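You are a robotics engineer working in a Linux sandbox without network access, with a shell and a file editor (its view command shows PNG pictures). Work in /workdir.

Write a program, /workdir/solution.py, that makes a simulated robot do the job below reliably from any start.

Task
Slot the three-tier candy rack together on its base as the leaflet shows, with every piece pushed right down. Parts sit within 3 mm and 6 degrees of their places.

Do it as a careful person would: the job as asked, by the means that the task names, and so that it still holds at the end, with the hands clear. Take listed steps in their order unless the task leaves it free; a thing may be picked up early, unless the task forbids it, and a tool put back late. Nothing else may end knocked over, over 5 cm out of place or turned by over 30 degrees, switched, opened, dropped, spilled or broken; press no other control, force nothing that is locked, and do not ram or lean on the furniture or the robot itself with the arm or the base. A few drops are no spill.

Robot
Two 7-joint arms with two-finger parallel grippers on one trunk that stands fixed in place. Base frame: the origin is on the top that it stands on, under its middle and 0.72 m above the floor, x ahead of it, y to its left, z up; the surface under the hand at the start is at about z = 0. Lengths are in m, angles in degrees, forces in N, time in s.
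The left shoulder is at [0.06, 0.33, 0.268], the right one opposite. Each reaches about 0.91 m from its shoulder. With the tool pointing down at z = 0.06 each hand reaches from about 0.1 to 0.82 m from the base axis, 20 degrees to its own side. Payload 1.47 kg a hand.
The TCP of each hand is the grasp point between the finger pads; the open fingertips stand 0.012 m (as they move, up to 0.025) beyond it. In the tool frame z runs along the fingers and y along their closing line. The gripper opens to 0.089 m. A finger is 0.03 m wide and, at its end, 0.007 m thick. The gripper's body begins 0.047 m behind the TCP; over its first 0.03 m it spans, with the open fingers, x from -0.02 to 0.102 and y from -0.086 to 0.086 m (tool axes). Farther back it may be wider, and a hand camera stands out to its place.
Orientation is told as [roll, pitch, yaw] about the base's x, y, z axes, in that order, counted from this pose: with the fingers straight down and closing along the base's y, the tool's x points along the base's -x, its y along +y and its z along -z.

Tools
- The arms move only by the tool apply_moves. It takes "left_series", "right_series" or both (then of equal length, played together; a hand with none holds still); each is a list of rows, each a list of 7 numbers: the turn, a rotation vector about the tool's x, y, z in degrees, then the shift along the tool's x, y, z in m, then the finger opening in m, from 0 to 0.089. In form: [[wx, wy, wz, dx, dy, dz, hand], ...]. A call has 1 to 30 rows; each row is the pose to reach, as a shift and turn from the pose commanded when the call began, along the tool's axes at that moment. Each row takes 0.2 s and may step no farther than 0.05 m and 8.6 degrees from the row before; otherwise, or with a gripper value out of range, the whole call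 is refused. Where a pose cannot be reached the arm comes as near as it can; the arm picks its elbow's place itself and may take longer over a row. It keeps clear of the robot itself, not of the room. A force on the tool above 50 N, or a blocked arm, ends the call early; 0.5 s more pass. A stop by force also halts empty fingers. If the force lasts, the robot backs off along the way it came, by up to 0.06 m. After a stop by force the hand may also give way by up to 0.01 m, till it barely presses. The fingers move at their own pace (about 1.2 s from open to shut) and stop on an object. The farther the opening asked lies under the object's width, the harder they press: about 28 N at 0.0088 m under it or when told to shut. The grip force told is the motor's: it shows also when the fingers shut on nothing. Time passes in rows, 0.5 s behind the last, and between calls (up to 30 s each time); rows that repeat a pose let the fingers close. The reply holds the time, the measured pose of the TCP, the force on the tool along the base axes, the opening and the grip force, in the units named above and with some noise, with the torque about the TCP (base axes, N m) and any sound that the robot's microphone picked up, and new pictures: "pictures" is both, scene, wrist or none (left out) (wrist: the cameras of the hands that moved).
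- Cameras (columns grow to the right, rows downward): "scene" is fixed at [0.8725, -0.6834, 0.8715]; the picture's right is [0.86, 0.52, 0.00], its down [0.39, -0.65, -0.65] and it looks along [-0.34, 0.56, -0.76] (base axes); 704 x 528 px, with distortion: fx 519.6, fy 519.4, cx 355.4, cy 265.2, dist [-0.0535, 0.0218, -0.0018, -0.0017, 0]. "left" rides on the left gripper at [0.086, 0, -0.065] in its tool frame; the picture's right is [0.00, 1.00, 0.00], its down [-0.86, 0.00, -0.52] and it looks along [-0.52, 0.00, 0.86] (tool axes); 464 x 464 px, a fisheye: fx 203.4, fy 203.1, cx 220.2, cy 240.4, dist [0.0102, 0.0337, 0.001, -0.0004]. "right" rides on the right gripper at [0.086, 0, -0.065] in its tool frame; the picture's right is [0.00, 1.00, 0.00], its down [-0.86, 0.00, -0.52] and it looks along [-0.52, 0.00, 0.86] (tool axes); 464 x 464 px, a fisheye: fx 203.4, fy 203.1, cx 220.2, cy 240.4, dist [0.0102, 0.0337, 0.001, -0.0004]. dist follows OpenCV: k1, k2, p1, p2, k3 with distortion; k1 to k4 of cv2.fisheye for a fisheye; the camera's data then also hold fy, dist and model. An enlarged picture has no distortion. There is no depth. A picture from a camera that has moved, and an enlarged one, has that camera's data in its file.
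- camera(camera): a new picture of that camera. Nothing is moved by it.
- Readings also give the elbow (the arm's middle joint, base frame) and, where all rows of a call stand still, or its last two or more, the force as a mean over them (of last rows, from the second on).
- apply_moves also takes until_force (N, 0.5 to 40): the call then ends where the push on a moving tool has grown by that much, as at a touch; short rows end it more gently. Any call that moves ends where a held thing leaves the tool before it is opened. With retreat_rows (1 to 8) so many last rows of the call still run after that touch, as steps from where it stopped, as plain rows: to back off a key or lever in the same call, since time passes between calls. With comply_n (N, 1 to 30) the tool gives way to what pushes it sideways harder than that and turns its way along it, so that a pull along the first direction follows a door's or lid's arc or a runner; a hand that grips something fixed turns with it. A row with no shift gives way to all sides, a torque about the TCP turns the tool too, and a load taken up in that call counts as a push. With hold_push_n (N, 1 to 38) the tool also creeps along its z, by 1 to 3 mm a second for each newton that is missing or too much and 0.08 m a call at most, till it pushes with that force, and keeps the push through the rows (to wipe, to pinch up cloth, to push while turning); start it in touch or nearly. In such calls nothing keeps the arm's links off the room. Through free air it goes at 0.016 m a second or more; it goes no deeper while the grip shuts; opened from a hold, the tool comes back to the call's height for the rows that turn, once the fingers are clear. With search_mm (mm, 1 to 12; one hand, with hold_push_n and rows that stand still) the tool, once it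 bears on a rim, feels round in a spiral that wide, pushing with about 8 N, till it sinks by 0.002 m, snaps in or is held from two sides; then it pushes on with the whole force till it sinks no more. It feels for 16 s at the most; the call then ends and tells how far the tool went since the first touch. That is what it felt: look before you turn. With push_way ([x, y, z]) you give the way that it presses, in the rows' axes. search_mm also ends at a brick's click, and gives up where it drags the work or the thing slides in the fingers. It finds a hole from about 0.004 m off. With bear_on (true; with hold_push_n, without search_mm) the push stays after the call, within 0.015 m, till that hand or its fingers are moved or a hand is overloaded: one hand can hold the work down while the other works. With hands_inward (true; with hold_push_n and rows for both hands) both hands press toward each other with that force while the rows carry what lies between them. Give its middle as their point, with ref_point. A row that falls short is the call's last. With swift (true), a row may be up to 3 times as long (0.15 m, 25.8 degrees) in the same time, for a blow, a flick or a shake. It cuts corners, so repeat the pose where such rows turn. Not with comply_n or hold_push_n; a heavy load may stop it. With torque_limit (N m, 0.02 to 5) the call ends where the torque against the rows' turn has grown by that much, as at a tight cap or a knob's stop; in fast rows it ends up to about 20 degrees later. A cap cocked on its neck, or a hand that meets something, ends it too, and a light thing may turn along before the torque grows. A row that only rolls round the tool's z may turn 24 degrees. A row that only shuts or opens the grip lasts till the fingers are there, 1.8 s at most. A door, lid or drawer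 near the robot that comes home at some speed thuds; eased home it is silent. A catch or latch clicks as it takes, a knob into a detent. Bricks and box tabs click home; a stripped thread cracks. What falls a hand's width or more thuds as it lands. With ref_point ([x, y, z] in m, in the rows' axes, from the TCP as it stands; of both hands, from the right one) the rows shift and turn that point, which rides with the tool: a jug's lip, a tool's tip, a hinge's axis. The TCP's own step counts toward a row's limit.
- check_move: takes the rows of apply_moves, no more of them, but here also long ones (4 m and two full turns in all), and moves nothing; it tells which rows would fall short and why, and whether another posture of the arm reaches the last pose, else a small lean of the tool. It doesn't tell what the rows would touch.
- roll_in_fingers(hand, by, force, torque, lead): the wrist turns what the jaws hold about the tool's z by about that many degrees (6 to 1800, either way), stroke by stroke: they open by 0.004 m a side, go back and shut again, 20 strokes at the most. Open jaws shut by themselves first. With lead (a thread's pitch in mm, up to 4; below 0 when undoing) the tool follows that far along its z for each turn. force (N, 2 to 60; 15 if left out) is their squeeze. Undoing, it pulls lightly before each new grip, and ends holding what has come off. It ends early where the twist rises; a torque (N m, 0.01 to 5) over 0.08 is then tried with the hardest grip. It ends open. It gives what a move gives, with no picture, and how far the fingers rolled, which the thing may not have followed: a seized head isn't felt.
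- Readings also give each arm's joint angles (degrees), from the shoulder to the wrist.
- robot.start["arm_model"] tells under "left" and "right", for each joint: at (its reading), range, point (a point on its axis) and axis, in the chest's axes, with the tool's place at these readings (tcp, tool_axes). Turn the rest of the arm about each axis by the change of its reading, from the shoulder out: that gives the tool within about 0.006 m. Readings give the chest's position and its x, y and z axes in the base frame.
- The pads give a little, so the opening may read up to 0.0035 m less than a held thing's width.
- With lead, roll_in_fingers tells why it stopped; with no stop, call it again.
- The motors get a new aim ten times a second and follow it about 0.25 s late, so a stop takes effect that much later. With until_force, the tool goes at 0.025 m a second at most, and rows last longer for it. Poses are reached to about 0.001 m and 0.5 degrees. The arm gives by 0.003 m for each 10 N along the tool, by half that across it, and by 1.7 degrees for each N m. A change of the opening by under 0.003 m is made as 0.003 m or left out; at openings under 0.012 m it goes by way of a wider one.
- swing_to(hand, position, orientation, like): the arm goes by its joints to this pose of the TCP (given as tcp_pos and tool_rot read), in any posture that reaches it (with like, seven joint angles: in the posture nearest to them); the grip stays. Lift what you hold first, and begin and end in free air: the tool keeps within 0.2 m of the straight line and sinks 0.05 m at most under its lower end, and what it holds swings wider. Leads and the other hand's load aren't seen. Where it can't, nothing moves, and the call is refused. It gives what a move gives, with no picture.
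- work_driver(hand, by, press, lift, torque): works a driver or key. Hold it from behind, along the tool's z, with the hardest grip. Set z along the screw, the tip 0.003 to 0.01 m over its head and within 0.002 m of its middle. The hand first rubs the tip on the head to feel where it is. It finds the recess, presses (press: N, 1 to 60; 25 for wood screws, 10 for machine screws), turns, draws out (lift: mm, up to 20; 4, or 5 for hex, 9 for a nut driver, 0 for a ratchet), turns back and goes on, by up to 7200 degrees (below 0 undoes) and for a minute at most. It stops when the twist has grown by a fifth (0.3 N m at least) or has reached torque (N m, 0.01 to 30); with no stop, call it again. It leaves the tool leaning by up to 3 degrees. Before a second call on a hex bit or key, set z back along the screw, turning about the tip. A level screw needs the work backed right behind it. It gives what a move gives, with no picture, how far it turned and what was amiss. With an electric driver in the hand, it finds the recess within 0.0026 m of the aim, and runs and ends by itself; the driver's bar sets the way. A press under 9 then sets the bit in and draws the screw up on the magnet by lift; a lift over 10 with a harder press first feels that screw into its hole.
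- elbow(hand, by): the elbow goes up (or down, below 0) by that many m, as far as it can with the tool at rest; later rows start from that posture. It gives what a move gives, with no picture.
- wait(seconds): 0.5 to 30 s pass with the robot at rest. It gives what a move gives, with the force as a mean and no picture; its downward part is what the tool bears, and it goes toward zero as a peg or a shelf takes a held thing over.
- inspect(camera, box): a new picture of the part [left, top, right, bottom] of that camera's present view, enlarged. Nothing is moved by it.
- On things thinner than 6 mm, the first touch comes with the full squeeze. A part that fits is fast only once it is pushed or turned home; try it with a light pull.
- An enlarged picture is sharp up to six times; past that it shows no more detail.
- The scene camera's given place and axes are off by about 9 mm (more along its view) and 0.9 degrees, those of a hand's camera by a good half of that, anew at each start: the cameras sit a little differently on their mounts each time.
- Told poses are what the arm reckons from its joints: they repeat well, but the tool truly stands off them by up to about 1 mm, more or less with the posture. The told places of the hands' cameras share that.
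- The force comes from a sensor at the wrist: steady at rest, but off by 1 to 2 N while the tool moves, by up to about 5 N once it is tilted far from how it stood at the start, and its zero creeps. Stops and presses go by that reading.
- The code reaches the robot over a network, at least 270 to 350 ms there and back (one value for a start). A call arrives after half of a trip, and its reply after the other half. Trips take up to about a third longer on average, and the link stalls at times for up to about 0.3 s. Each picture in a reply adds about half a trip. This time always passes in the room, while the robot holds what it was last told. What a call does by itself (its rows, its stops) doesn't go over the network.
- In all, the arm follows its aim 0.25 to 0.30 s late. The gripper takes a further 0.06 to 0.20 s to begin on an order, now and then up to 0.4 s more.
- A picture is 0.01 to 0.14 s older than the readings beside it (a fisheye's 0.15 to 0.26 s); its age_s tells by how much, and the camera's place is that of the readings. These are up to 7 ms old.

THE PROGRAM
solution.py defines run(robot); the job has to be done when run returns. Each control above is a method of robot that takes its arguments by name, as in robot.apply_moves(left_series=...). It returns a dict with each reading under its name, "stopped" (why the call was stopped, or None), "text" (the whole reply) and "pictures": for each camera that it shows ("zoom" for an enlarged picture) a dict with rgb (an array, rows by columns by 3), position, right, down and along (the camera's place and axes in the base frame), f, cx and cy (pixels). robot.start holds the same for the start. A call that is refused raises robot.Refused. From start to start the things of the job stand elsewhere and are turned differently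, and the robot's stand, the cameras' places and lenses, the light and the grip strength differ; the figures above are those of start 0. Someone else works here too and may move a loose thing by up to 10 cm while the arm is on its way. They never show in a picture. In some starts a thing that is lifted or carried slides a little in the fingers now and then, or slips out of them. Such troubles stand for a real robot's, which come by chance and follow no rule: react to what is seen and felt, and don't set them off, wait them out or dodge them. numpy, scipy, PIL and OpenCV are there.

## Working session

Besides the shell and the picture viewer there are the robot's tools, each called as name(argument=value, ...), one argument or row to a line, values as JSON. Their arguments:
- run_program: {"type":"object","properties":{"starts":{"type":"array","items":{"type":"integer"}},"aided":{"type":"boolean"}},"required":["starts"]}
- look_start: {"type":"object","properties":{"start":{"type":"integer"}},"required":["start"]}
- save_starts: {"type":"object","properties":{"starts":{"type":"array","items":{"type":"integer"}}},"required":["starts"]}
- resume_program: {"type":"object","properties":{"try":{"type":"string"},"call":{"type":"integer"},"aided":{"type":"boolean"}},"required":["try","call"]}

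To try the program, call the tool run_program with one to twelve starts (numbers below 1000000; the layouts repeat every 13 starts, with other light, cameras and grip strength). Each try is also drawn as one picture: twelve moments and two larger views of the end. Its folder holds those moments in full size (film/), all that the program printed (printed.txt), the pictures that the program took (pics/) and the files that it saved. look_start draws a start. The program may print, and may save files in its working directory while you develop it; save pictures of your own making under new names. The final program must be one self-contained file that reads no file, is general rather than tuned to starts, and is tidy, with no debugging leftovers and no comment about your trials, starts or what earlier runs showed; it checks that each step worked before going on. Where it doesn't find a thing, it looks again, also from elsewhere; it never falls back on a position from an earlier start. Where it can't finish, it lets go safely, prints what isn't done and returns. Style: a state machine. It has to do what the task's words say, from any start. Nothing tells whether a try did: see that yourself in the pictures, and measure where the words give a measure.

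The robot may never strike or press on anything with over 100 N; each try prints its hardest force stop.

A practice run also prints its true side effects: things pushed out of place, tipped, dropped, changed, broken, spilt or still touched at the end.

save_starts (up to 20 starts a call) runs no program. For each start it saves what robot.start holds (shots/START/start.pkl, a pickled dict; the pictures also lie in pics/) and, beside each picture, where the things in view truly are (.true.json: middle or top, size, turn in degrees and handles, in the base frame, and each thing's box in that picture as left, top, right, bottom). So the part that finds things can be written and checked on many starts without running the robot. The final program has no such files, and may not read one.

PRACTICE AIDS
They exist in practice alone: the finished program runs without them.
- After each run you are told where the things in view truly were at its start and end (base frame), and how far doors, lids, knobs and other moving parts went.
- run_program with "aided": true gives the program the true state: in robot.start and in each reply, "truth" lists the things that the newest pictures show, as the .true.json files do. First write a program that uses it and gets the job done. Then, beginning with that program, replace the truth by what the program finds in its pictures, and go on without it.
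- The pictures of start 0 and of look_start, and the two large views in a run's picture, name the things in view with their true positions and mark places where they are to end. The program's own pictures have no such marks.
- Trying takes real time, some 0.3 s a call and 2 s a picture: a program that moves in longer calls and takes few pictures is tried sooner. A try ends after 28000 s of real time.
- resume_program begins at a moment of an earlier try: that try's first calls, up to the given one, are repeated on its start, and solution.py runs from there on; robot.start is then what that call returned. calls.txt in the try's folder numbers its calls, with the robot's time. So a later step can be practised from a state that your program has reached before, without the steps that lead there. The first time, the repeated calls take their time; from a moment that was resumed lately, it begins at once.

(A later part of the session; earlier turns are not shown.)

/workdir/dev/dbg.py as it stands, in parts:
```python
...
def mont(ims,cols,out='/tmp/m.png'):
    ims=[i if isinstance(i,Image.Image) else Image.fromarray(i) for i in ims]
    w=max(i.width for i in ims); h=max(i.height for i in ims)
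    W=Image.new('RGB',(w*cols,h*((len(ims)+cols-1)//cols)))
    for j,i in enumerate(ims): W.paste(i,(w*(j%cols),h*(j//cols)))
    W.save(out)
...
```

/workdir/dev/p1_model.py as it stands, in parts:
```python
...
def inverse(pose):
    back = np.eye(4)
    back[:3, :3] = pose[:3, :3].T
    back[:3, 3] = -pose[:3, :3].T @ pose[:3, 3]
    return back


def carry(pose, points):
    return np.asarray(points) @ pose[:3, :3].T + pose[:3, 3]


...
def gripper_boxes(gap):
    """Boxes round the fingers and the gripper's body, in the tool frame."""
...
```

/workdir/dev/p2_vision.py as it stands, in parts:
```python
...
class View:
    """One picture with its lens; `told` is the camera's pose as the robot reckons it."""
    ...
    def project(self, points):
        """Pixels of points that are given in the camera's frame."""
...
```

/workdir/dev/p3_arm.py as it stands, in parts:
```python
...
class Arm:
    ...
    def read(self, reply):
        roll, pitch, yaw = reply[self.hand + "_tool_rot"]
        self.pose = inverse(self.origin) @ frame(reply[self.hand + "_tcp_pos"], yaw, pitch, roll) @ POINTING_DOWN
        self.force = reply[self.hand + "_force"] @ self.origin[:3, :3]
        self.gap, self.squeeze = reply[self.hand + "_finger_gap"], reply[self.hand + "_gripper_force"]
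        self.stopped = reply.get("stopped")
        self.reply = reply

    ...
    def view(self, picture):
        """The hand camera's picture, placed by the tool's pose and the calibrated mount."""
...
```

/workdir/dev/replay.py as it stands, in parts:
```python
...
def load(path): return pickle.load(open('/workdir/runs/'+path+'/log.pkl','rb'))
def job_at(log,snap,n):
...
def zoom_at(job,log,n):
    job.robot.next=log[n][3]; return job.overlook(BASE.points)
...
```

```bash
cd /workdir/dev; cat dbg_run.py; cat replay.py; cat dbg.py; cat build.sh
```

```text
# ======== debugging wrapper (not part of the final program)
import pickle, time, traceback, sys
np.set_printoptions(precision=1,suppress=True,linewidth=200)
class Proxy:
    def __init__(s,robot):
        s._r=robot; s.Refused=robot.Refused; s.log=[]; s.truth=robot.start.get('truth'); s.clock=0; s.tag=''
        s.start={k:v for k,v in robot.start.items() if k!='truth'}; s.log.append(('start','',{},dict(robot.start)))
    def __getattr__(s,name):
        f=getattr(s._r,name)
        def call(**kw):
            try: rep=f(**kw)
            except s.Refused as e: note('   REFUSED',name,s.tag,str(e)[:200],loud=True); raise
            s.log.append((name,s.tag,kw,dict(rep))); s.truth=rep.get('truth',s.truth); s.clock=rep.get('clock',s.clock)
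            odd=[l for l in rep['text'].split('\n') if any(w in l for w in('sound','heard','out of reach','thud','microphone','left the tool','short by'))]
            if odd and name!='check_move': note('   TEXT',len(s.log)-1,s.tag,odd[0][:150],loud=True)
            if HOOK[0]: HOOK[0]()
            return {k:v for k,v in rep.items() if k!='truth'}
        return call
NOTES=[]; HOOK=[None]
def note(*a,loud=False):
    t=' '.join(str(x) for x in a); NOTES.append(t)
    if loud: print(t)
def true_jig(truth):
    b=[t for t in truth if t['name']=='candy rack base'][0]; psi=round((b['yaw']-90)/45)*45
    return frame((0.535,-0.055,0.029)) if psi==0 else frame((0.4812,0.0066,0.029),psi)
TNAME={'side':'side','two-slot shelf':'shelf','one-slot shelf':'shelf','lip':'lip','header':'header','divider':'divider'}
def centre_of(shape): return np.array({'side':(0,0,55),'lip':(0,0,37.5),'header':(0,0,56),'divider':(0,0,9)}.get(shape.name,(0,0,-4.5)))*MM
def run(robot):
    px=Proxy(robot); job=Job(px); T=true_jig(px.truth) if px.truth else None; states=[]; known=[dict(t) for t in px.truth or []]; last=[None]; measures=[]
    def nearest(shape,pose):
        if T is None: return None,None
        c=carry(pose,centre_of(shape)); ts=[t for t in px.truth or [] if TNAME[shape.name] in t['name']]
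        if not ts: return None,None
        t=min(ts,key=lambda t:np.linalg.norm(carry(inverse(T),t['centre'])-c)); return t,(carry(inverse(T),t['centre'])-c)
    def hook():
        if not px.truth: return
        p=job.piece; st=px.tag.split(' ')[0]
        if p is not None and st in('transport','align','insert'):
            rep=px.log[-1][3]; h=job.arm.hand
            if h+'_tcp_pos' in rep:
                tl=toolpose(rep,h); t,d=nearest(p.shape,inverse(T)@tl@job.hold)
                if t:
                    cur=np.r_[carry(inverse(tl),t['centre'])/MM,t['tilt']]
                    if last[0] is None or last[0][0] is not p: last[0]=(p,np.r_[carry(job.hold,centre_of(p.shape))/MM,0])
                    if (np.abs(cur-last[0][1])[:3].max()>2.6 or abs(cur[3]-last[0][1][3])>2.5): note('   SLIP',len(px.log)-1,px.tag,px.clock,last[0][1],'->',cur,'gap',rep[h+'_finger_gap'],loud=True); last[0]=(p,cur)
        elif st in('find','approach','calibrate','survey','register','grasp'):
            last[0]=None
            for t in px.truth:
                ks=[k for k in known if k['name']==t['name']]; d=min([np.linalg.norm(np.array(k['centre'])-t['centre']) for k in ks] or [0])
                done=any(q.done and TNAME[q.shape.name] in t['name'] and np.linalg.norm(carry(T@q.goal,centre_of(q.shape))-t['centre'])<0.0025 for q in job.pieces)
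                if d>0.003 and not done: note('   MOVED',len(px.log)-1,px.tag,px.clock,t['name'],'to jig',carry(inverse(T),t['centre'])/MM,round(t['yaw']-heading(T)),t['tilt'],'by',round(d*1000),loud=True)
                if d>0.003 or not ks: known.append(dict(t))
    HOOK[0]=hook
    def toolpose(r,h):
        a=r[h+'_tool_rot']; return frame(r[h+'_tcp_pos'],a[2],a[1],a[0])@POINTING_DOWN
    def snapshot():
        p,a=job.piece,job.arm
        return dict(piece=job.pieces.index(p) if p else None,hand=a.hand if a else None,slip=job.slip.copy(),drift=job.drift,grip=job.grip,scene=job.scene.pose,
                    poses=[q.pose for q in job.pieces],goals=[q.goal for q in job.pieces],done=[q.done for q in job.pieces],cal={x.hand:(x.mount,x.origin) for x in job.arms})
    def wrapstate(name):
        f=getattr(job,name)
        def g():
            px.tag=name+' '+(job.piece.name if job.piece else ''); n0=len(px.log); t0=time.process_time()
            try: return f()
            finally:
                p,a=job.piece,job.arm; msg=''
                if a is not None:
                    if name=='calibrate': msg='%s mount %s'%(a.hand,as_nudge(inverse(CAMERA_MOUNT)@a.mount).round(2).tolist())+(' jig err %s'%as_nudge(inverse(T)@a.origin).round(2).tolist() if T is not None else '')
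                    elif p is not None and name in('find','approach'): msg='%s %s %.1f grip %s'%(a.hand[0],p.pose[:3,3]/MM,heading(p.pose),[i for i,g in enumerate(p.kind.grips) if g[0] is job.grip])
                    elif p is not None and name in('grasp','transport','align','insert'):
                        msg='at %s F %s'%(as_nudge(inverse(p.goal)@job.drift@a.pose@job.hold),a.force)
                        t,d=nearest(p.shape,job.drift@a.pose@job.hold)
                        if t: msg+=' true-est %s tilt %s'%(p.goal[:3,:3].T@d/MM,t['tilt'])
                    elif p is not None and name=='release' and T is not None:
                        t,d=nearest(p.shape,p.goal)
                        if t: msg='true err %s tilt %s'%(d/MM,t['tilt'])
                note(n0,px.tag,px.clock,msg,'cpu %.1f'%(time.process_time()-t0))
                states.append(dict(name=name,n0=n0,n1=len(px.log),**snapshot()))
        setattr(job,name,g)
    for n in STATES:
        if hasattr(job,n): wrapstate(n)
    m0=job.measure
    def measure(*a,**k):
        measures.append(dict(n=len(px.log)-1,**snapshot())); r=m0(*a,**k); rack,held,x,e=job.last
        note('      measure',len(px.log)-1,'slip',x[:6],'drift',x[6:],'err',e[:6],'sup',' '.join('%.2f/%d'%(s.support(x),len(s.points)) for s in held),'rack %.2f'%support(rack,x)); return r
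    job.measure=measure
    M0=Match.__init__
    def minit(s,*a,**k):
        M0(s,*a,**k)
        if px.tag.split(' ')[0] not in('survey','calibrate','search'): note('      match',s.shape.name,s.change,'err',s.errors,'sup %.2f slots %.2f seen %.2f'%(s.support,s.slots,s.seen))
    Match.__init__=minit
    try: job.run()
    except Exception: traceback.print_exc(file=sys.stdout)
    finally:
        Match.__init__=M0
        pickle.dump((px.log,states,measures),open('log.pkl','wb')); open('notes.txt','w').write('\n'.join(NOTES)+'\n')
STATES='survey calibrate register choose find search approach grasp transport align insert release check press regrip inspect give_up finish'.split()
# offline helpers: rebuild views from a debug log
for f in 'p1_model p2_vision p3_arm p4_job dbg'.split(): exec(open('/workdir/dev/%s.py'%f).read())
class FakeRobot:
    class Refused(Exception): pass
    def __init__(s,start): s.start=start; s.next=None
    def inspect(s,**k): return s.next
def load(path): return pickle.load(open('/workdir/runs/'+path+'/log.pkl','rb'))
def job_at(log,snap,n):
    job=Job(FakeRobot(log[0][3]))
    for a in job.arms:
        a.rebase(snap['cal'][a.hand][1]); a.mount=snap['cal'][a.hand][0]
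        a.read([l[3] for l in log[:n+1] if a.hand+'_tcp_pos' in l[3]][-1]); a.aim=a.pose
        if a.hand==snap['hand']: job.arm=a
    for p,a,b,c in zip(job.pieces,snap['poses'],snap['goals'],snap['done']): p.pose,p.goal,p.done=a,b,c
    job.piece=job.pieces[snap['piece']] if snap['piece'] is not None else None
    job.slip,job.drift,job.grip,job.scene.pose=snap['slip'].copy(),snap['drift'],snap['grip'],snap['scene']
    return job
def state_at(states,n): return [s for s in states if s['n0']<=n<s['n1']][-1]
def wrist_at(job,log,n):
    h=[h for h in log[n][3]['pictures'] if h in('left','right')][0]; a=[a for a in job.arms if a.hand==h][0]; a.read(log[n][3]); return a.view(log[n][3]['pictures'][h])
def zoom_at(job,log,n):
    job.robot.next=log[n][3]; return job.overlook(BASE.points)
def remeasure(log,m):
    job=job_at(log,m,m['n']); w=wrist_at(job,log,m['n']); job.robot.next=log[m['n']+1][3]; job.measure(w); return job
import pickle, glob, sys, time
from PIL import Image, ImageDraw
np.set_printoptions(precision=2,suppress=True,linewidth=170)
def mont(ims,cols,out='/tmp/m.png'):
    ims=[i if isinstance(i,Image.Image) else Image.fromarray(i) for i in ims]
    w=max(i.width for i in ims); h=max(i.height for i in ims)
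    W=Image.new('RGB',(w*cols,h*((len(ims)+cols-1)//cols)))
    for j,i in enumerate(ims): W.paste(i,(w*(j%cols),h*(j//cols)))
    W.save(out)
def draw(ss,x,k=2,crop=None,text=''):
    v=ss[0].view
    im=Image.fromarray(cv2.resize(v.data['rgb'],None,fx=k,fy=k,interpolation=cv2.INTER_CUBIC)); d=ImageDraw.Draw(im)
    for s in ss:
        if s.view is not v: continue
        s.choose(x); s.search(1.5)
        if not len(s.points): continue
        ok=(s.weight>0.15*s.share)&(np.abs(s.misses(x))<0.8)
        for p,o in zip((s.pixels+.5)*k-.5,ok): d.rectangle([p[0]-.4,p[1]-.4,p[0]+.6,p[1]+.6],fill=(0,255,255) if o else (255,0,0))
    if crop: im=im.crop([c*k for c in crop])
    ImageDraw.Draw(im).text((3,3),text,fill='yellow')
    return im
def toolpose(r,h):
    a=r[h+'_tool_rot']; return tool(r[h+'_tcp_pos'],0)*1 if 0 else frame(r[h+'_tcp_pos'],a[2],a[1],a[0])@POINTING_DOWN
def load8(path='../runs/008_start0/log.pkl'):
    L=pickle.load(open(path,'rb')); out=[]; st={}
    for t,r in L:
        st.update({k:v for k,v in r.items() if k!='pictures'})
        if r.get('pictures'):
            h,p=list(r['pictures'].items())[0]; v=View(p); v.tag=t; v.hand=h; v.tool=toolpose(st,h); v.gap=st[h+'_finger_gap']; v.hiders=[(v.tool,gripper_boxes(v.gap))]; v.truth=st.get('truth'); out.append(v)
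    return out
MOUNT=np.eye(4); _a=np.radians(31.2)
MOUNT[:3,:3]=np.array([[0,1,0],[-np.cos(_a),0,-np.sin(_a)],[-np.sin(_a),0,np.cos(_a)]]).T; MOUNT[:3,3]=(0.086,0,-0.065)
def P(u,v,z,yaw): return frame((u*MM,v*MM,z*MM),yaw)
def load8c():
    V=load8(); cal=pickle.load(open('cal8.pkl','rb')); J0=frame((0.535,-0.055,0.029))
    for v in V:
        x,off=cal[v.hand]; v.told[:3,3]-=off; v.pose=v.told@nudge(x[:6]); v.J=J0@nudge(x[6:]); v.tool=v.told@inverse(MOUNT); v.hiders=[(v.tool,gripper_boxes(v.gap))]
    return V
#!/bin/bash
cd /workdir/dev
if [ "$1" = final ]; then cat p1_model.py p2_vision.py p3_arm.py p4_job.py > ../solution.py; else cat p1_model.py p2_vision.py p3_arm.py p4_job.py dbg_run.py > ../solution.py; fi
python -c "import ast;ast.parse(open('/workdir/solution.py').read())" && wc -l ../solution.py
```

```bash
cd /workdir; ls runs; ls runs/013_start6 runs/013_start6/film; ls shots; ls shots/8 shots/8/pics; cat shots/8/pics/000_scene.true.json | head -80
```

```text
002_start1
003_start1
004_start0
005_start0
006_start0
008_start0
009_start0
010_start1
010_start2
010_start3
010_start4
010_start5
010_start6
011_start1
011_start3
012_start1
012_start3
013_start0
013_start10
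013_start11
013_start12
013_start13
013_start14
013_start2
013_start4
013_start5
013_start6
013_start7
013_start9
runs/013_start6:
calls.txt
film
film.png
log.pkl
notes.txt
pics
printed.txt
solution.py

runs/013_start6/film:
00_0s.png
01_9s.png
02_22s.png
03_29s.png
04_35s.png
05_41s.png
06_54s.png
07_60s.png
08_65s.png
09_72s.png
10_85s.png
11_86s.png
0
1
10
11
12
13
14
15
16
17
18
19
2
20
21
22
23
24
25
3
34
35
4
47
48
5
6
60
61
7
73
8
9
shots/8:
pics
start.pkl

shots/8/pics:
000_left.json
000_left.png
000_left.true.json
000_right.json
000_right.png
000_right.true.json
000_scene.json
000_scene.png
000_scene.true.json
{"time_s": 0.0, "things": [{"name": "stepped rack side", "centre": [0.214, -0.15, 0.083], "size": [0.216, 0.009, 0.138], "yaw": 45.0, "tilt": 0, "foot_top_z": [0.014, 0.152], "box": [179, 287, 282, 341]}, {"name": "stepped rack side", "centre": [0.177, -0.113, 0.083], "size": [0.216, 0.009, 0.138], "yaw": 45.0, "tilt": 0, "foot_top_z": [0.014, 0.152], "box": [166, 270, 273, 343]}, {"name": "slotted rack shelf", "centre": [0.779, 0.134, 0.029], "size": [0.24, 0.055, 0.009], "yaw": 45.0, "tilt": 0, "foot_top_z": [0.024, 0.033], "box": [491, 299, 607, 354]}, {"name": "slotted rack shelf", "centre": [0.657, 0.252, 0.029], "size": [0.24, 0.055, 0.009], "yaw": 45.0, "tilt": 0, "foot_top_z": [0.024, 0.033], "box": [448, 253, 556, 299]}, {"name": "slotted rack shelf", "centre": [0.718, 0.194, 0.029], "size": [0.24, 0.055, 0.009], "yaw": 45.0, "tilt": 0, "foot_top_z": [0.024, 0.033], "box": [469, 275, 581, 325]}, {"name": "rack lip", "centre": [0.361, -0.297, 0.052], "size": [0.24, 0.006, 0.075], "yaw": 45.0, "tilt": 0, "foot_top_z": [0.014, 0.089], "box": [185, 383, 327, 457]}, {"name": "rack lip", "centre": [0.324, -0.26, 0.052], "size": [0.24, 0.006, 0.075], "yaw":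 45.0, "tilt": 0, "foot_top_z": [0.014, 0.089], "box": [179, 361, 317, 429]}, {"name": "rack lip", "centre": [0.287, -0.223, 0.052], "size": [0.24, 0.006, 0.075], "yaw": 45.0, "tilt": 0, "foot_top_z": [0.014, 0.089], "box": [173, 342, 307, 406]}, {"name": "rack header", "centre": [0.25, -0.187, 0.07], "size": [0.24, 0.006, 0.112], "yaw": 45.0, "tilt": 0, "foot_top_z": [0.014, 0.126], "box": [164, 309, 298, 382]}, {"name": "lane divider", "centre": [0.536, 0.246, 0.033], "size": [0.052, 0.006, 0.034], "yaw": 135.0, "tilt": 0, "foot_top_z": [0.016, 0.05], "box": [442, 250, 456, 273]}, {"name": "lane divider", "centre": [0.569, 0.279, 0.033], "size": [0.052, 0.006, 0.034], "yaw": 135.0, "tilt": 0, "foot_top_z": [0.016, 0.05], "box": [459, 245, 474, 267]}, {"name": "lane divider", "centre": [0.6, 0.309, 0.033], "size": [0.052, 0.006, 0.034], "yaw": 136.0, "tilt": 11, "foot_top_z": [0.016, 0.051], "box": [476, 241, 491, 262]}, {"name": "candy rack leaflet", "centre": [0.575, 0.482, 0.093], "size": [0.42, 0.193, 0.265], "yaw": 152.0, "tilt": 92, "foot_top_z": [-0.007, 0.193], "box": [393, 109, 610, 273]}, {"name": "candy rack base", "centre": [0.481, 0.007, 0.022], "size": [0.25, 0.22, 0.015], "yaw": 45.0, "tilt": 0, "foot_top_z": [0.014, 0.029], "box": [310, 279, 471, 393]}, {"name": "rack jig board", "centre": [0.481, 0.007, 0.023], "size": [0.88, 0.33, 0.046], "yaw": 45.0, "tilt": 0, "foot_top_z": [0.0, 0.046], "box": [151, 249, 618, 479]}]}
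```

View /workdir/start0/pics/000_scene.png

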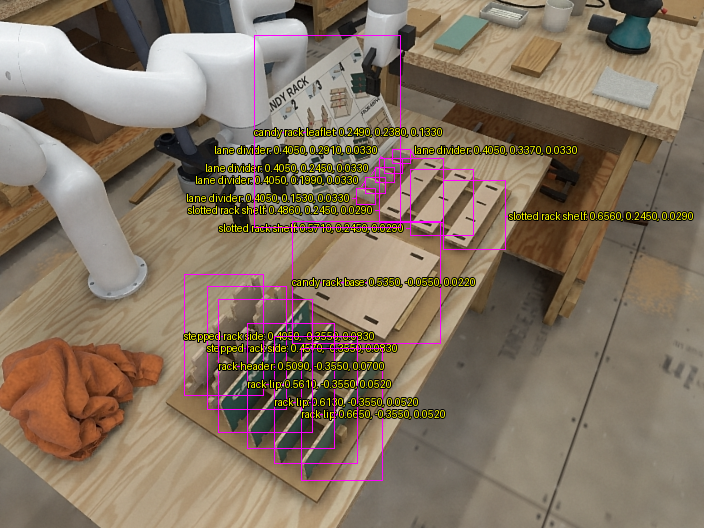

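```bash
cd /workdir/dev; cat > /tmp/v.py <<'E'
exec(open('/workdir/dev/replay.py').read())
ims=[]
for s in (8,21,9,22):
    st=pickle.load(open(f'/workdir/shots/{s}/start.pkl','rb'))
    import json
    t=json.load(open(f'/workdir/shots/{s}/pics/000_scene.true.json'))['things']
    lf=[x for x in t if 'leaflet' in x['name']][0]; print(s,lf,[ (x['centre'],x['yaw'],x['tilt']) for x in t if 'divider' in x['name']])
    b=lf['box']; c=((b[0]+b[2])//2,(b[1]+b[3])//2+20)
    im=Image.fromarray(st['pictures']['scene']['rgb']).crop((c[0]-160,c[1]-130,c[0]+160,c[1]+130)).resize((640,520),Image.BICUBIC); ims.append(im)
mont(ims,2)
E
python /tmp/v.py
```

```text
8 {'name': 'candy rack leaflet', 'centre': [0.575, 0.482, 0.093], 'size': [0.42, 0.193, 0.265], 'yaw': 152.0, 'tilt': 92, 'foot_top_z': [-0.007, 0.193], 'box': [393, 109, 610, 273]} [([0.536, 0.246, 0.033], 135.0, 0), ([0.569, 0.279, 0.033], 135.0, 0), ([0.6, 0.309, 0.033], 136.0, 11)]
21 {'name': 'candy rack leaflet', 'centre': [0.575, 0.482, 0.093], 'size': [0.42, 0.193, 0.265], 'yaw': 152.0, 'tilt': 92, 'foot_top_z': [-0.007, 0.193], 'box': [391, 114, 605, 283]} [([0.536, 0.246, 0.033], 135.0, 0), ([0.569, 0.279, 0.033], 135.0, 0), ([0.6, 0.309, 0.033], 136.0, 11)]Traceback (most recent call last):
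  File "/tmp/v.py", line 7, in <module>
    lf=[x for x in t if 'leaflet' in x['name']][0]; print(s,lf,[ (x['centre'],x['yaw'],x['tilt']) for x in t if 'divider' in x['name']])
       ~~~~~~~~~~~~~~~~~~~~~~~~~~~~~~~~~~~~~~~~^^^
IndexError: list index out of range
```

View /tmp/m.png

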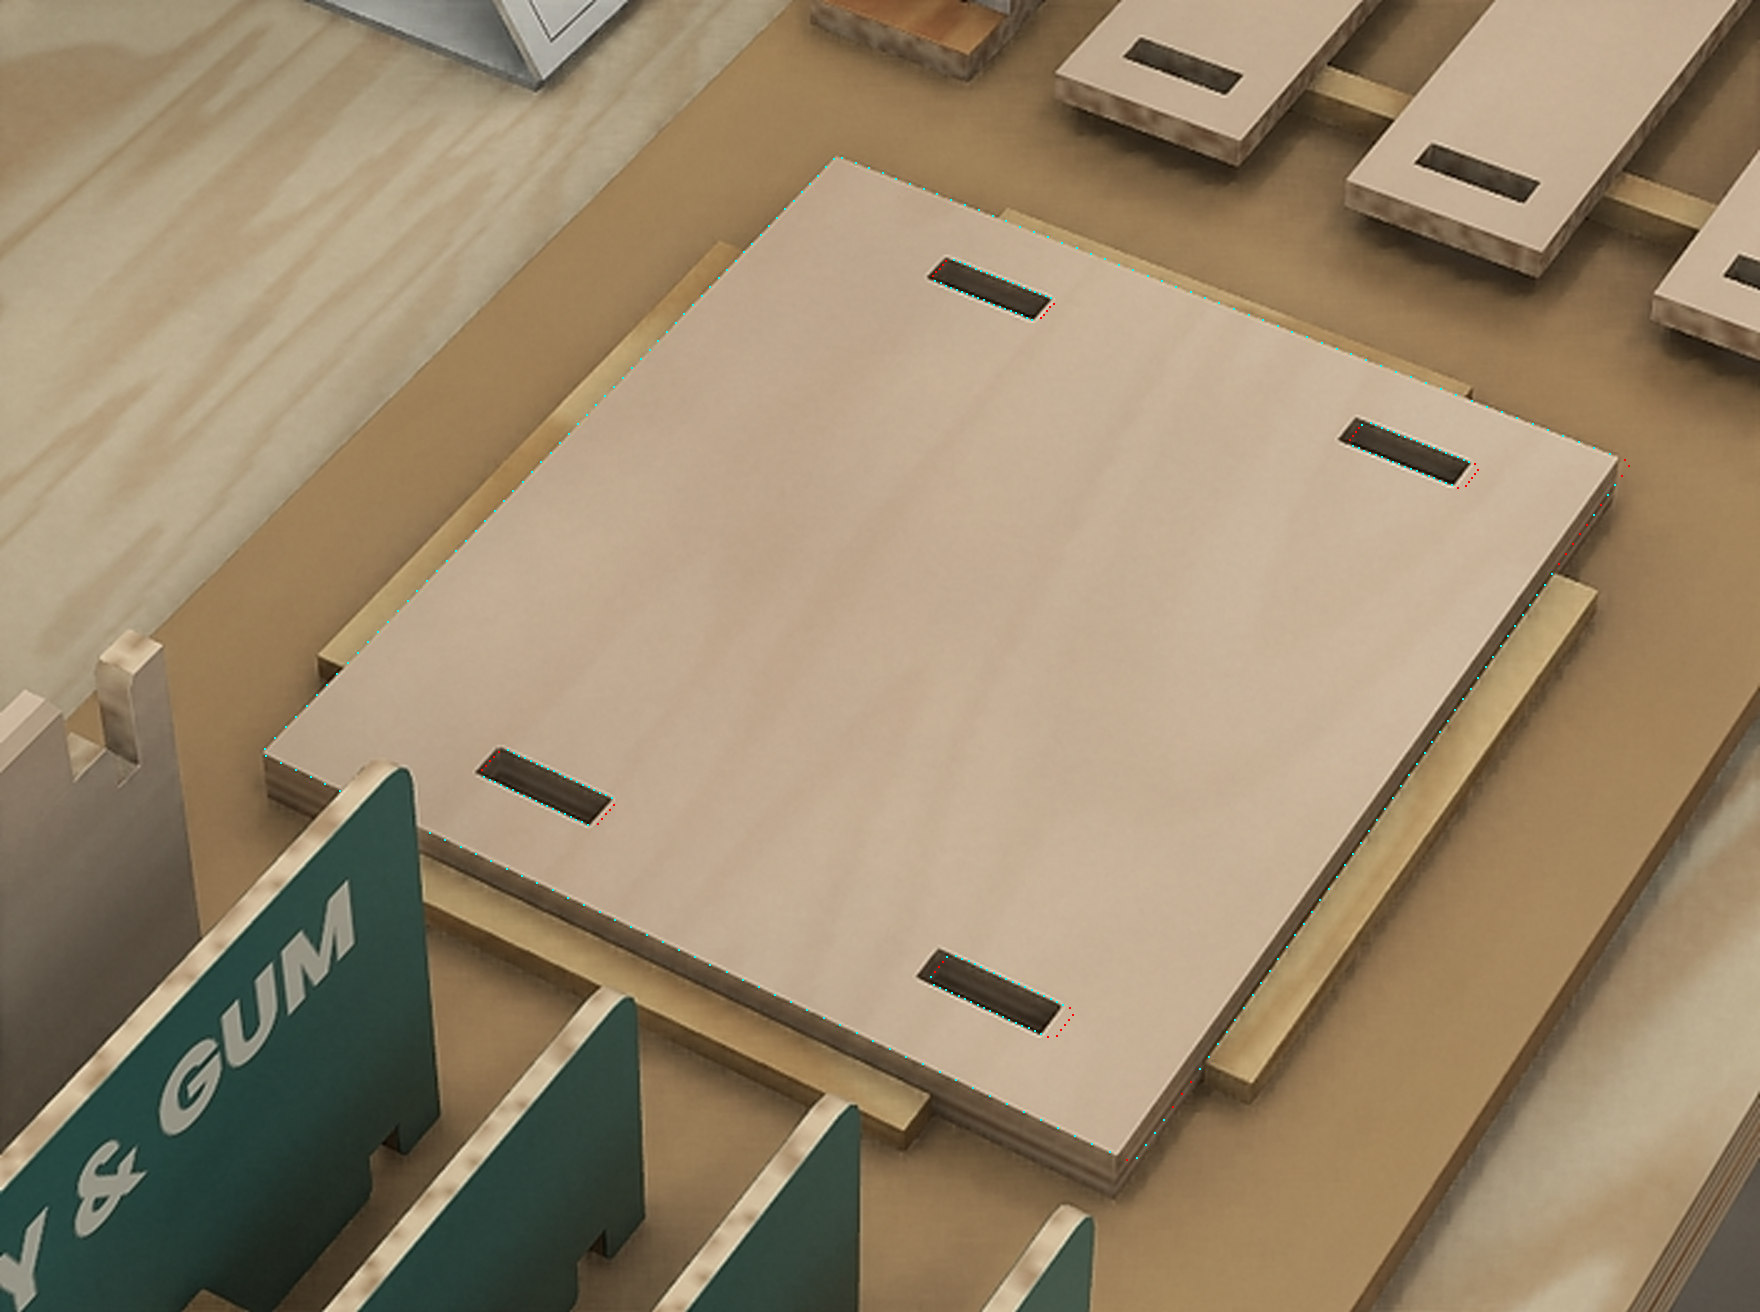

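```bash
cd /workdir/dev; cat > /tmp/v.py <<'E'
exec(open('/workdir/dev/replay.py').read())
ims=[]
import json
for s in (8,21,34,9,22,35):
    st=pickle.load(open(f'/workdir/shots/{s}/start.pkl','rb'))
    t=json.load(open(f'/workdir/shots/{s}/pics/000_scene.true.json'))['things']
    lf=[x for x in t if 'leaflet' in x['name']]; print(s,lf,[ (x['centre'],x['yaw'],x['tilt']) for x in t if 'divider' in x['name']])
    v=View(st['pictures']['scene']); c=v.project(carry(inverse(v.pose),np.array([[0.62,0.38,0.09]])))[0].astype(int)
    im=Image.fromarray(st['pictures']['scene']['rgb']).crop((c[0]-150,c[1]-130,c[0]+150,c[1]+130)).resize((600,520),Image.BICUBIC); ims.append(im)
mont(ims,3)
E
python /tmp/v.py
```

```text
8 [{'name': 'candy rack leaflet', 'centre': [0.575, 0.482, 0.093], 'size': [0.42, 0.193, 0.265], 'yaw': 152.0, 'tilt': 92, 'foot_top_z': [-0.007, 0.193], 'box': [393, 109, 610, 273]}] [([0.536, 0.246, 0.033], 135.0, 0), ([0.569, 0.279, 0.033], 135.0, 0), ([0.6, 0.309, 0.033], 136.0, 11)]
21 [{'name': 'candy rack leaflet', 'centre': [0.575, 0.482, 0.093], 'size': [0.42, 0.193, 0.265], 'yaw': 152.0, 'tilt': 92, 'foot_top_z': [-0.007, 0.193], 'box': [391, 114, 605, 283]}] [([0.536, 0.246, 0.033], 135.0, 0), ([0.569, 0.279, 0.033], 135.0, 0), ([0.6, 0.309, 0.033], 136.0, 11)]
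34 [{'name': 'candy rack leaflet', 'centre': [0.575, 0.482, 0.093], 'size': [0.42, 0.193, 0.265], 'yaw': 152.0, 'tilt': 92, 'foot_top_z': [-0.007, 0.193], 'box': [410, 94, 631, 273]}] [([0.536, 0.246, 0.033], 135.0, 0), ([0.569, 0.279, 0.033], 135.0, 0), ([0.6, 0.309, 0.033], 136.0, 11)]
9 [] [([0.537, 0.245, 0.033], 135.0, 0), ([0.57, 0.278, 0.033], 135.0, 0), ([0.603, 0.31, 0.033], 135.0, 0), ([0.636, 0.342, 0.033], 135.0, 0), ([0.665, 0.37, 0.036], 137.0, 23)]
22 [] [([0.537, 0.245, 0.033], 135.0, 0), ([0.57, 0.278, 0.033], 135.0, 0), ([0.603, 0.31, 0.033], 135.0, 0), ([0.636, 0.342, 0.033], 135.0, 0), ([0.665, 0.37, 0.036], 137.0, 23)]
35 [] [([0.537, 0.245, 0.033], 135.0, 0), ([0.57, 0.278, 0.033], 135.0, 0), ([0.603, 0.31, 0.033], 135.0, 0), ([0.636, 0.342, 0.033], 135.0, 0), ([0.665, 0.37, 0.036], 137.0, 23)]
```

View /tmp/m.png

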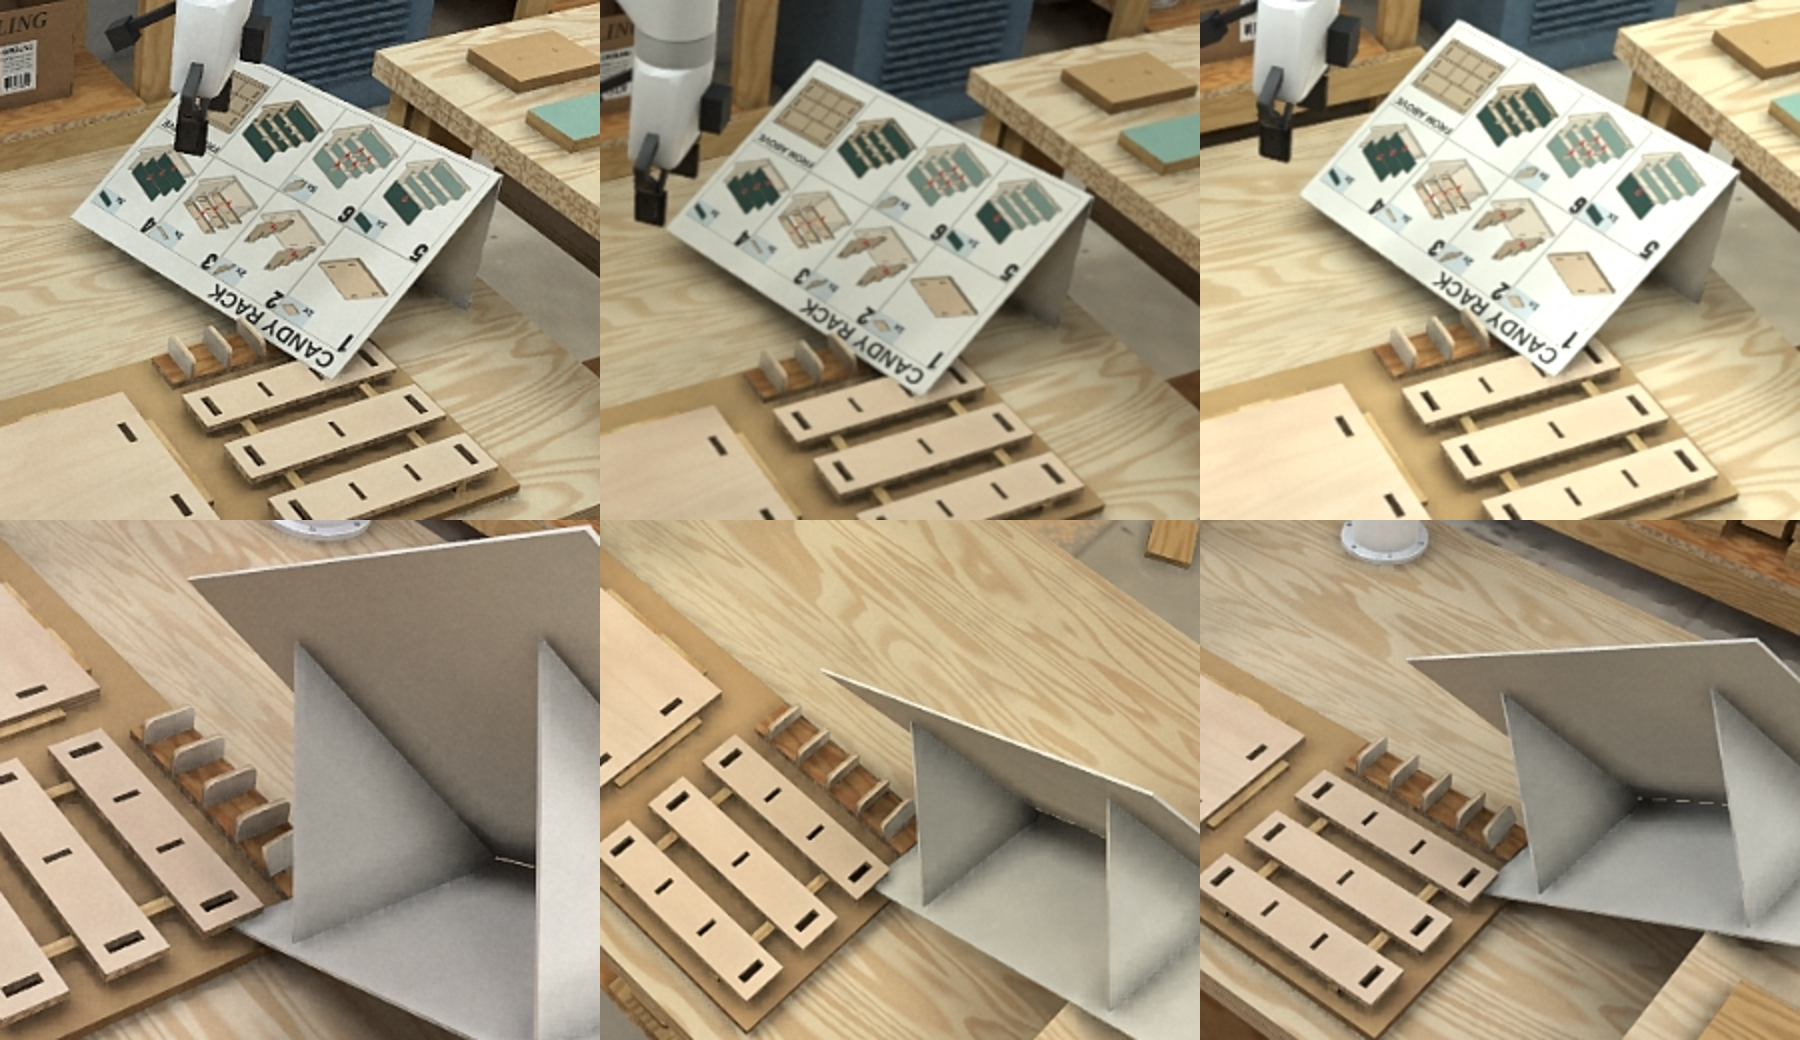

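```bash
cd /workdir/dev; cat t17.py; cat t14.py; for s in HEADER DIVIDER SHELF; do echo == $s; python t17.py $s 0.25 2>&1 | tail -30; done
```

```text
# per-edge residuals of the shapes in scene enlargements
src=open('p1_model.py').read().replace("self.rows.append([(start","self.__dict__.setdefault('ids',[]).append(tuple(np.r_[start,end].round(1))); self.rows.append([(start")
exec(open('replay.py').read().replace("exec(open('/workdir/dev/%s.py'%f).read())","exec(src if f=='p1_model' else open('/workdir/dev/%s.py'%f).read())"))
import collections
want=sys.argv[1]; acc=collections.defaultdict(list); cnt=0
for r in '012_start1 012_start3 013_start0 013_start2 013_start5 013_start7 013_start10 013_start12 013_start13 013_start14 013_start9 013_start11'.split():
    log,states,ms=load(r)
    for m in ms:
        job=job_at(log,m,m['n'])
        if job.piece.shape.name!=want or (want=='lip' and m['piece']==6) or (want=='divider' and m['piece'] in(10,12)): continue
        job=remeasure(log,m); rack,held,x,e=job.last; s=held[1]
        if s.support(x)<0.6: continue
        pose=s.view.pose@s.place(x); mt=Match([s.view],s.shape,pose,(.5,.5,.5,.2,.2,.2),job.others(job.piece),reaches=(2,1.5,1.5)); s=mt.sightings[0]; x=mt.change
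        s.choose(x); s.search(3); r0=s.misses(x); P=s.place(x); pts=carry(P,s.points); p0=s.view.project(pts); cnt+=1
        J=[np.sum((s.view.project(pts+MM*P[:3,k])-p0)*s.across,1) for k in range(3)]
        for j,i in enumerate(s.index):
            if s.weight[j]>0.3*s.share[j]: acc[s.shape.ids[i]].append((J[0][j],J[1][j],J[2][j],-r0[j],s.weight[j]))
print(cnt,'views')
for k,v in acc.items():
    v=np.array(v)
    if len(v)<25: continue
    w=v[:,4].copy(); d=np.zeros(3)
    for _ in range(8):
        W=w/(1+((v[:,:3]@d-v[:,3])/0.7)**2); N=v[:,:3].T@(v[:,:3]*W[:,None]); d=np.linalg.solve(N+np.eye(3)*0.05*np.trace(N)/3,v[:,:3].T@(W*v[:,3]))
    if np.abs(d).max()>float(sys.argv[2]): print(' '.join('%g'%a for a in k).ljust(44),len(v),d.round(1),'mad %.2f'%np.median(np.abs(v[:,:3]@d-v[:,3])))
exec(open('replay.py').read())
log,states,ms=load(sys.argv[1]); ims=[]
for n in map(int,sys.argv[2:]):
    m=[m for m in ms if m['n'] in(n,n-1)][0]; job=remeasure(log,m); rack,held,x,e=job.last
    print(job.piece.name,x)
    ims+=[draw(held[:1]+rack,x,1.6),draw(held[1:],x,1.4)]
mont(ims,2)
== HEADER
0 views
== DIVIDER
0 views
== SHELF
0 views
```

```bash
cd /workdir; grep -v "match\|SLIP" runs/013_start13/notes.txt | tail -32 | cut -c1-230; cat runs/013_start6/printed.txt | tail; tail -5 runs/013_start6/calls.txt
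```

```text
132 approach lip 3 330.9 r [  26.3 -301.1  -15.4] 89.7 grip [0] cpu 0.2
133 grasp lip 3 336.2 at [-301.1  -57.3  -65.9   -0.1   -0.2   -0.4] F [ 0.5 -0.7  0.3] true-est [1.2 0.3 1.4] tilt 0 cpu 0.0
      measure 136 slip [ 0.6 -0.5 -1.4 -0.2 -0.1  0. ] drift [ 0.8 -0.3 -0.1 -0.2 -0.1 -0. ] err [0.2 0.1 0.3 0.1 0.2 0. ] sup 0.80/145 0.89/174 rack 0.77
135 transport lip 3 341.3 at [  1.    0.2 103.6  -0.4   0.3  -0. ] F [-0.1 -0.9 -0.4] true-est [-0.2 -0.5 -1.1] tilt 0 cpu 1.4
      measure 138 slip [ 0.8 -0.5  2.5 -0.2 -0.3 -0. ] drift [ 0.9  0.1  0.1 -0.1 -0.1 -0. ] err [0.2 0.1 0.2 0.1 0.2 0. ] sup 0.68/143 0.80/173 rack 0.77
      measure 140 slip [ 1.1 -0.5  2.8 -0.1 -0.4 -0. ] drift [ 0.3  0.2 -0.  -0.1 -0.  -0. ] err [0.2 0.1 0.2 0.1 0.2 0. ] sup 0.77/143 0.83/174 rack 0.77
137 align lip 3 349.7 at [-0.  -1.7 68.2  0.2  0.2 -0. ] F [-0.2 -0.7 -0.7] true-est [-0.1 -0.2 -0.7] tilt 0 cpu 2.6
141 insert lip 3 361.0 at [ 0.4  0.2  1.4  0.2  0.1 -0. ] F [ 0.2 -1.2  1. ] true-est [-0.5 -0.  -0.9] tilt 0 cpu 0.0
144 release lip 3 364.8 true err [-1.   0.   0.5] tilt 0 cpu 0.1
147 choose lip 3 364.8  cpu 0.0
147 find header 371.7 r [ -26.4 -300.7  -15.2] 90.1 grip [0] cpu 0.2
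150 approach header 374.1 r [ -26.  -300.   -15.3] 89.6 grip [0] cpu 0.2
151 grasp header 379.6 at [-299.8  -67.3  -89.9    0.     0.    -0.4] F [ 0.8 -0.9  0.4] true-est [-0.2  1.3 -0.1] tilt 0 cpu 0.0
      measure 154 slip [-1.1  0.1 -2.3 -0.   0.4  0.1] drift [ 0.6 -0.2  0.2 -0.1 -0.1 -0.1] err [0.2 0.1 0.2 0.1 0.1 0. ] sup 0.67/146 0.79/231 rack 0.78
153 transport header 384.7 at [ 0.7 -0.3 80.2 -0.2 -0.5 -0. ] F [-0.1 -1.  -0.7] true-est [-0.2  0.1 -1.2] tilt 0 cpu 1.1
      measure 156 slip [-0.6 -0.4 -1.5  0.   0.3 -0. ] drift [ 1.   0.7 -0.2  0.1 -0.1  0. ] err [0.2 0.1 0.2 0.1 0.1 0. ] sup 0.79/141 0.83/202 rack 0.77
155 align header 388.9 at [ 0.8  2.1 43.6  0.3  0.1  0. ] F [ 0.  -0.7 -0.7] true-est [-0.9  0.1 -1.6] tilt 0 cpu 1.4
157 insert header 397.8 at [ 0.6 -0.3  1.3  0.4 -0.   0. ] F [-0.4 -1.1  0.8] true-est [-0.5  0.7 -1.3] tilt 0 cpu 0.0
160 release header 401.5 true err [-0.  0.  0.] tilt 0 cpu 0.1
163 choose header 401.5  cpu 0.0
163 find divider 1 410.2 l [-128.8  208.2   -5. ] 0.1 grip [0] cpu 0.1
167 approach divider 1 412.7 l [-129.9  207.2   -4.9] 0.2 grip [0] cpu 0.1
168 grasp divider 1 418.2 at [-191.8  240.7  -64.2   -0.1    0.2   -0. ] F [0.3 0.  0.1] true-est [-0.2  0.6  0.2] tilt 0 cpu 0.0
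      measure 171 slip [-7.5  0.8 -3.8 -0.  -5.3  0. ] drift [-0.1  0.   1.3  0.   0.   0. ] err [1.8 0.1 0.7 0.5 3.9 0.3] sup 0.68/77 0.71/7 rack 0.78
170 transport divider 1 423.8 at [-25.9  11.6 163.8  -0.2   5.5  -0.1] F [ 0.3  0.1 -0.2] true-est [ 8.1  0.7 -2.7] tilt 0 cpu 1.0
      measure 173 slip [ -1.2   0.8 -10.5   0.1  -5.2  -0. ] drift [ 0.3 -0.5  1.2 -0.1 -0.1 -0. ] err [1.  0.1 0.5 0.4 2.5 0.3] sup 0.66/83 0.56/18 rack 0.83
      measure 175 slip [ 0.1  0.7 -7.9 -0.1 -2.8  0.3] drift [-0.1 -0.6  0.9 -0.1  0.1 -0. ] err [0.3 0.1 0.5 0.4 0.9 0.3] sup 0.78/84 0.61/36 rack 0.78
      measure 177 slip [-0.8  0.8 -8.2 -0.1 -1.4  0.1] drift [ 0.1 -0.5  1.  -0.  -0.3  0. ] err [0.5 0.1 0.3 0.4 1.1 0.3] sup 0.78/84 0.69/16 rack 0.77
172 align divider 1 436.5 at [ 1.6  0.1 21.9 -0.1 -1.5  0. ] F [1.2 0.1 3.8] true-est [ 0.6  0.2 -7.9] tilt 4 cpu 3.7
178 insert divider 1 439.9 at [ 2.8 -0.1 22.  -0.2 -1.3  0.2] F [-0.5  2.1  9.3] true-est [ 0.4  0.3 -8. ] tilt 3 cpu 0.0
179 give_up divider 1 439.9  cpu 0.0
179 finish divider 1 445.5  cpu 0.1
   TEXT 26 transport left side heard: thud
   SLIP 26 transport left side 79.1 [ 0.  0. 30.  0.] -> [-48.3   5.  238.8  88. ] gap 0.0
Stopped: the left side slipped out of the fingers
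Not done: left side, right side, shelf 1, shelf 2, shelf 3, lip 1, lip 2, lip 3, header, divider 1, divider 2, divider 3, divider 4, divider 5
26 79.1 s apply_moves
27 80.4 s apply_moves
28 82.0 s apply_moves
29 85.3 s swing_to
30 85.7 s inspect
```

```bash
cd /workdir/dev; (python t17.py header 0.25 2>&1 | tail -30) & (python t17.py divider 0.25 > /tmp/d.txt 2>&1; python t17.py "two-slot shelf" 0.2 >> /tmp/d.txt 2>&1) ; wait; cat /tmp/d.txt
```

```text
20 views
120 3 0 120 3 102                            404 [-0.2 -0.3  0. ] mad 0.34
110 3 112 -110 3 112                         603 [ 0.  -0.3 -0.2] mad 0.27
-105 -3 3 -105 3 3                           57 [ 0.3 -0.  -1.1] mad 0.39
95 -3 3 95 3 3                               58 [ 0.1 -0.  -0.7] mad 0.34
-120 3 102 -120 3 0                          250 [ 0.2 -0.4 -0. ] mad 0.13
105 -3 3 105 3 3                             40 [ 0.2  0.  -0.6] mad 0.30
52 views
-26 3 0 -12 3 0                              65 [ 0.  -0.3  0.5] mad 0.21
12 3 0 26 3 0                                118 [ 0.  -0.3  0.5] mad 0.30
12 -3 -5.5 12 3 -5.5                         78 [ 0.1  0.  -0.3] mad 0.61
18 3 26 -18 3 26                             119 [-0.  -0.3 -0. ] mad 0.28
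-26 -3 18 -26 -3 0                           25 [0.3 0.4 0. ] mad 0.46
-12 -3 -5.5 12 -3 -5.5                       48 [-0.  -0.5 -0. ] mad 0.92
39 views
104.8 -15.3 0 104.8 15.3 0                   551 [ 0.4 -0.  -0. ] mad 0.14
-104.8 -15.3 0 -104.8 15.3 0                 304 [-0.5  0.  -0. ] mad 0.21
```

```bash
cd /workdir/dev; cp p1_model.py old/p1_v13.py; cp p2_vision.py old/p2_v13.py; cp p3_arm.py old/p3_v13.py; cp p4_job.py old/p4_v13.py
cat >> dbg.py <<'E'
def wire(im,view,pose,boxes,k=1,col='red'):
    d=ImageDraw.Draw(im)
    for b in boxes:
        for ax in range(3):
            for i in (0,1):
                for j in (0,1):
                    o=[a for a in range(3) if a!=ax]; p=np.zeros((12,3)); p[:,ax]=np.linspace(b[0,ax],b[1,ax],12); p[:,o[0]]=b[i,o[0]]; p[:,o[1]]=b[j,o[1]]
                    q=carry(inverse(view.pose)@pose,p)
                    if (q[:,2]>0.005).all(): d.line([tuple(x) for x in (view.project(q)+.5)*k-.5],fill=col)
    return im
def big(view,k=1): return Image.fromarray(cv2.resize(view.data['rgb'],None,fx=k,fy=k,interpolation=cv2.INTER_CUBIC))
E
cat > /tmp/v.py <<'E'
exec(open('/workdir/dev/replay.py').read())
ims=[]
for r,idx in (('013_start13',[9]),('013_start0',[9,2]),('013_start5',[9]),('013_start7',[5]),('013_start12',[0])):
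    log,states,ms=load(r)
    for i in idx:
        m=[m for m in ms if m['piece']==i][1]; job=job_at(log,m,m['n']); z=zoom_at(job,log,m['n']+1)
        ims.append(wire(big(z,1),z,job.arm.pose,gripper_boxes(job.arm.gap)))
mont(ims,3)
E
python /tmp/v.py
```

```text
(no output)
```

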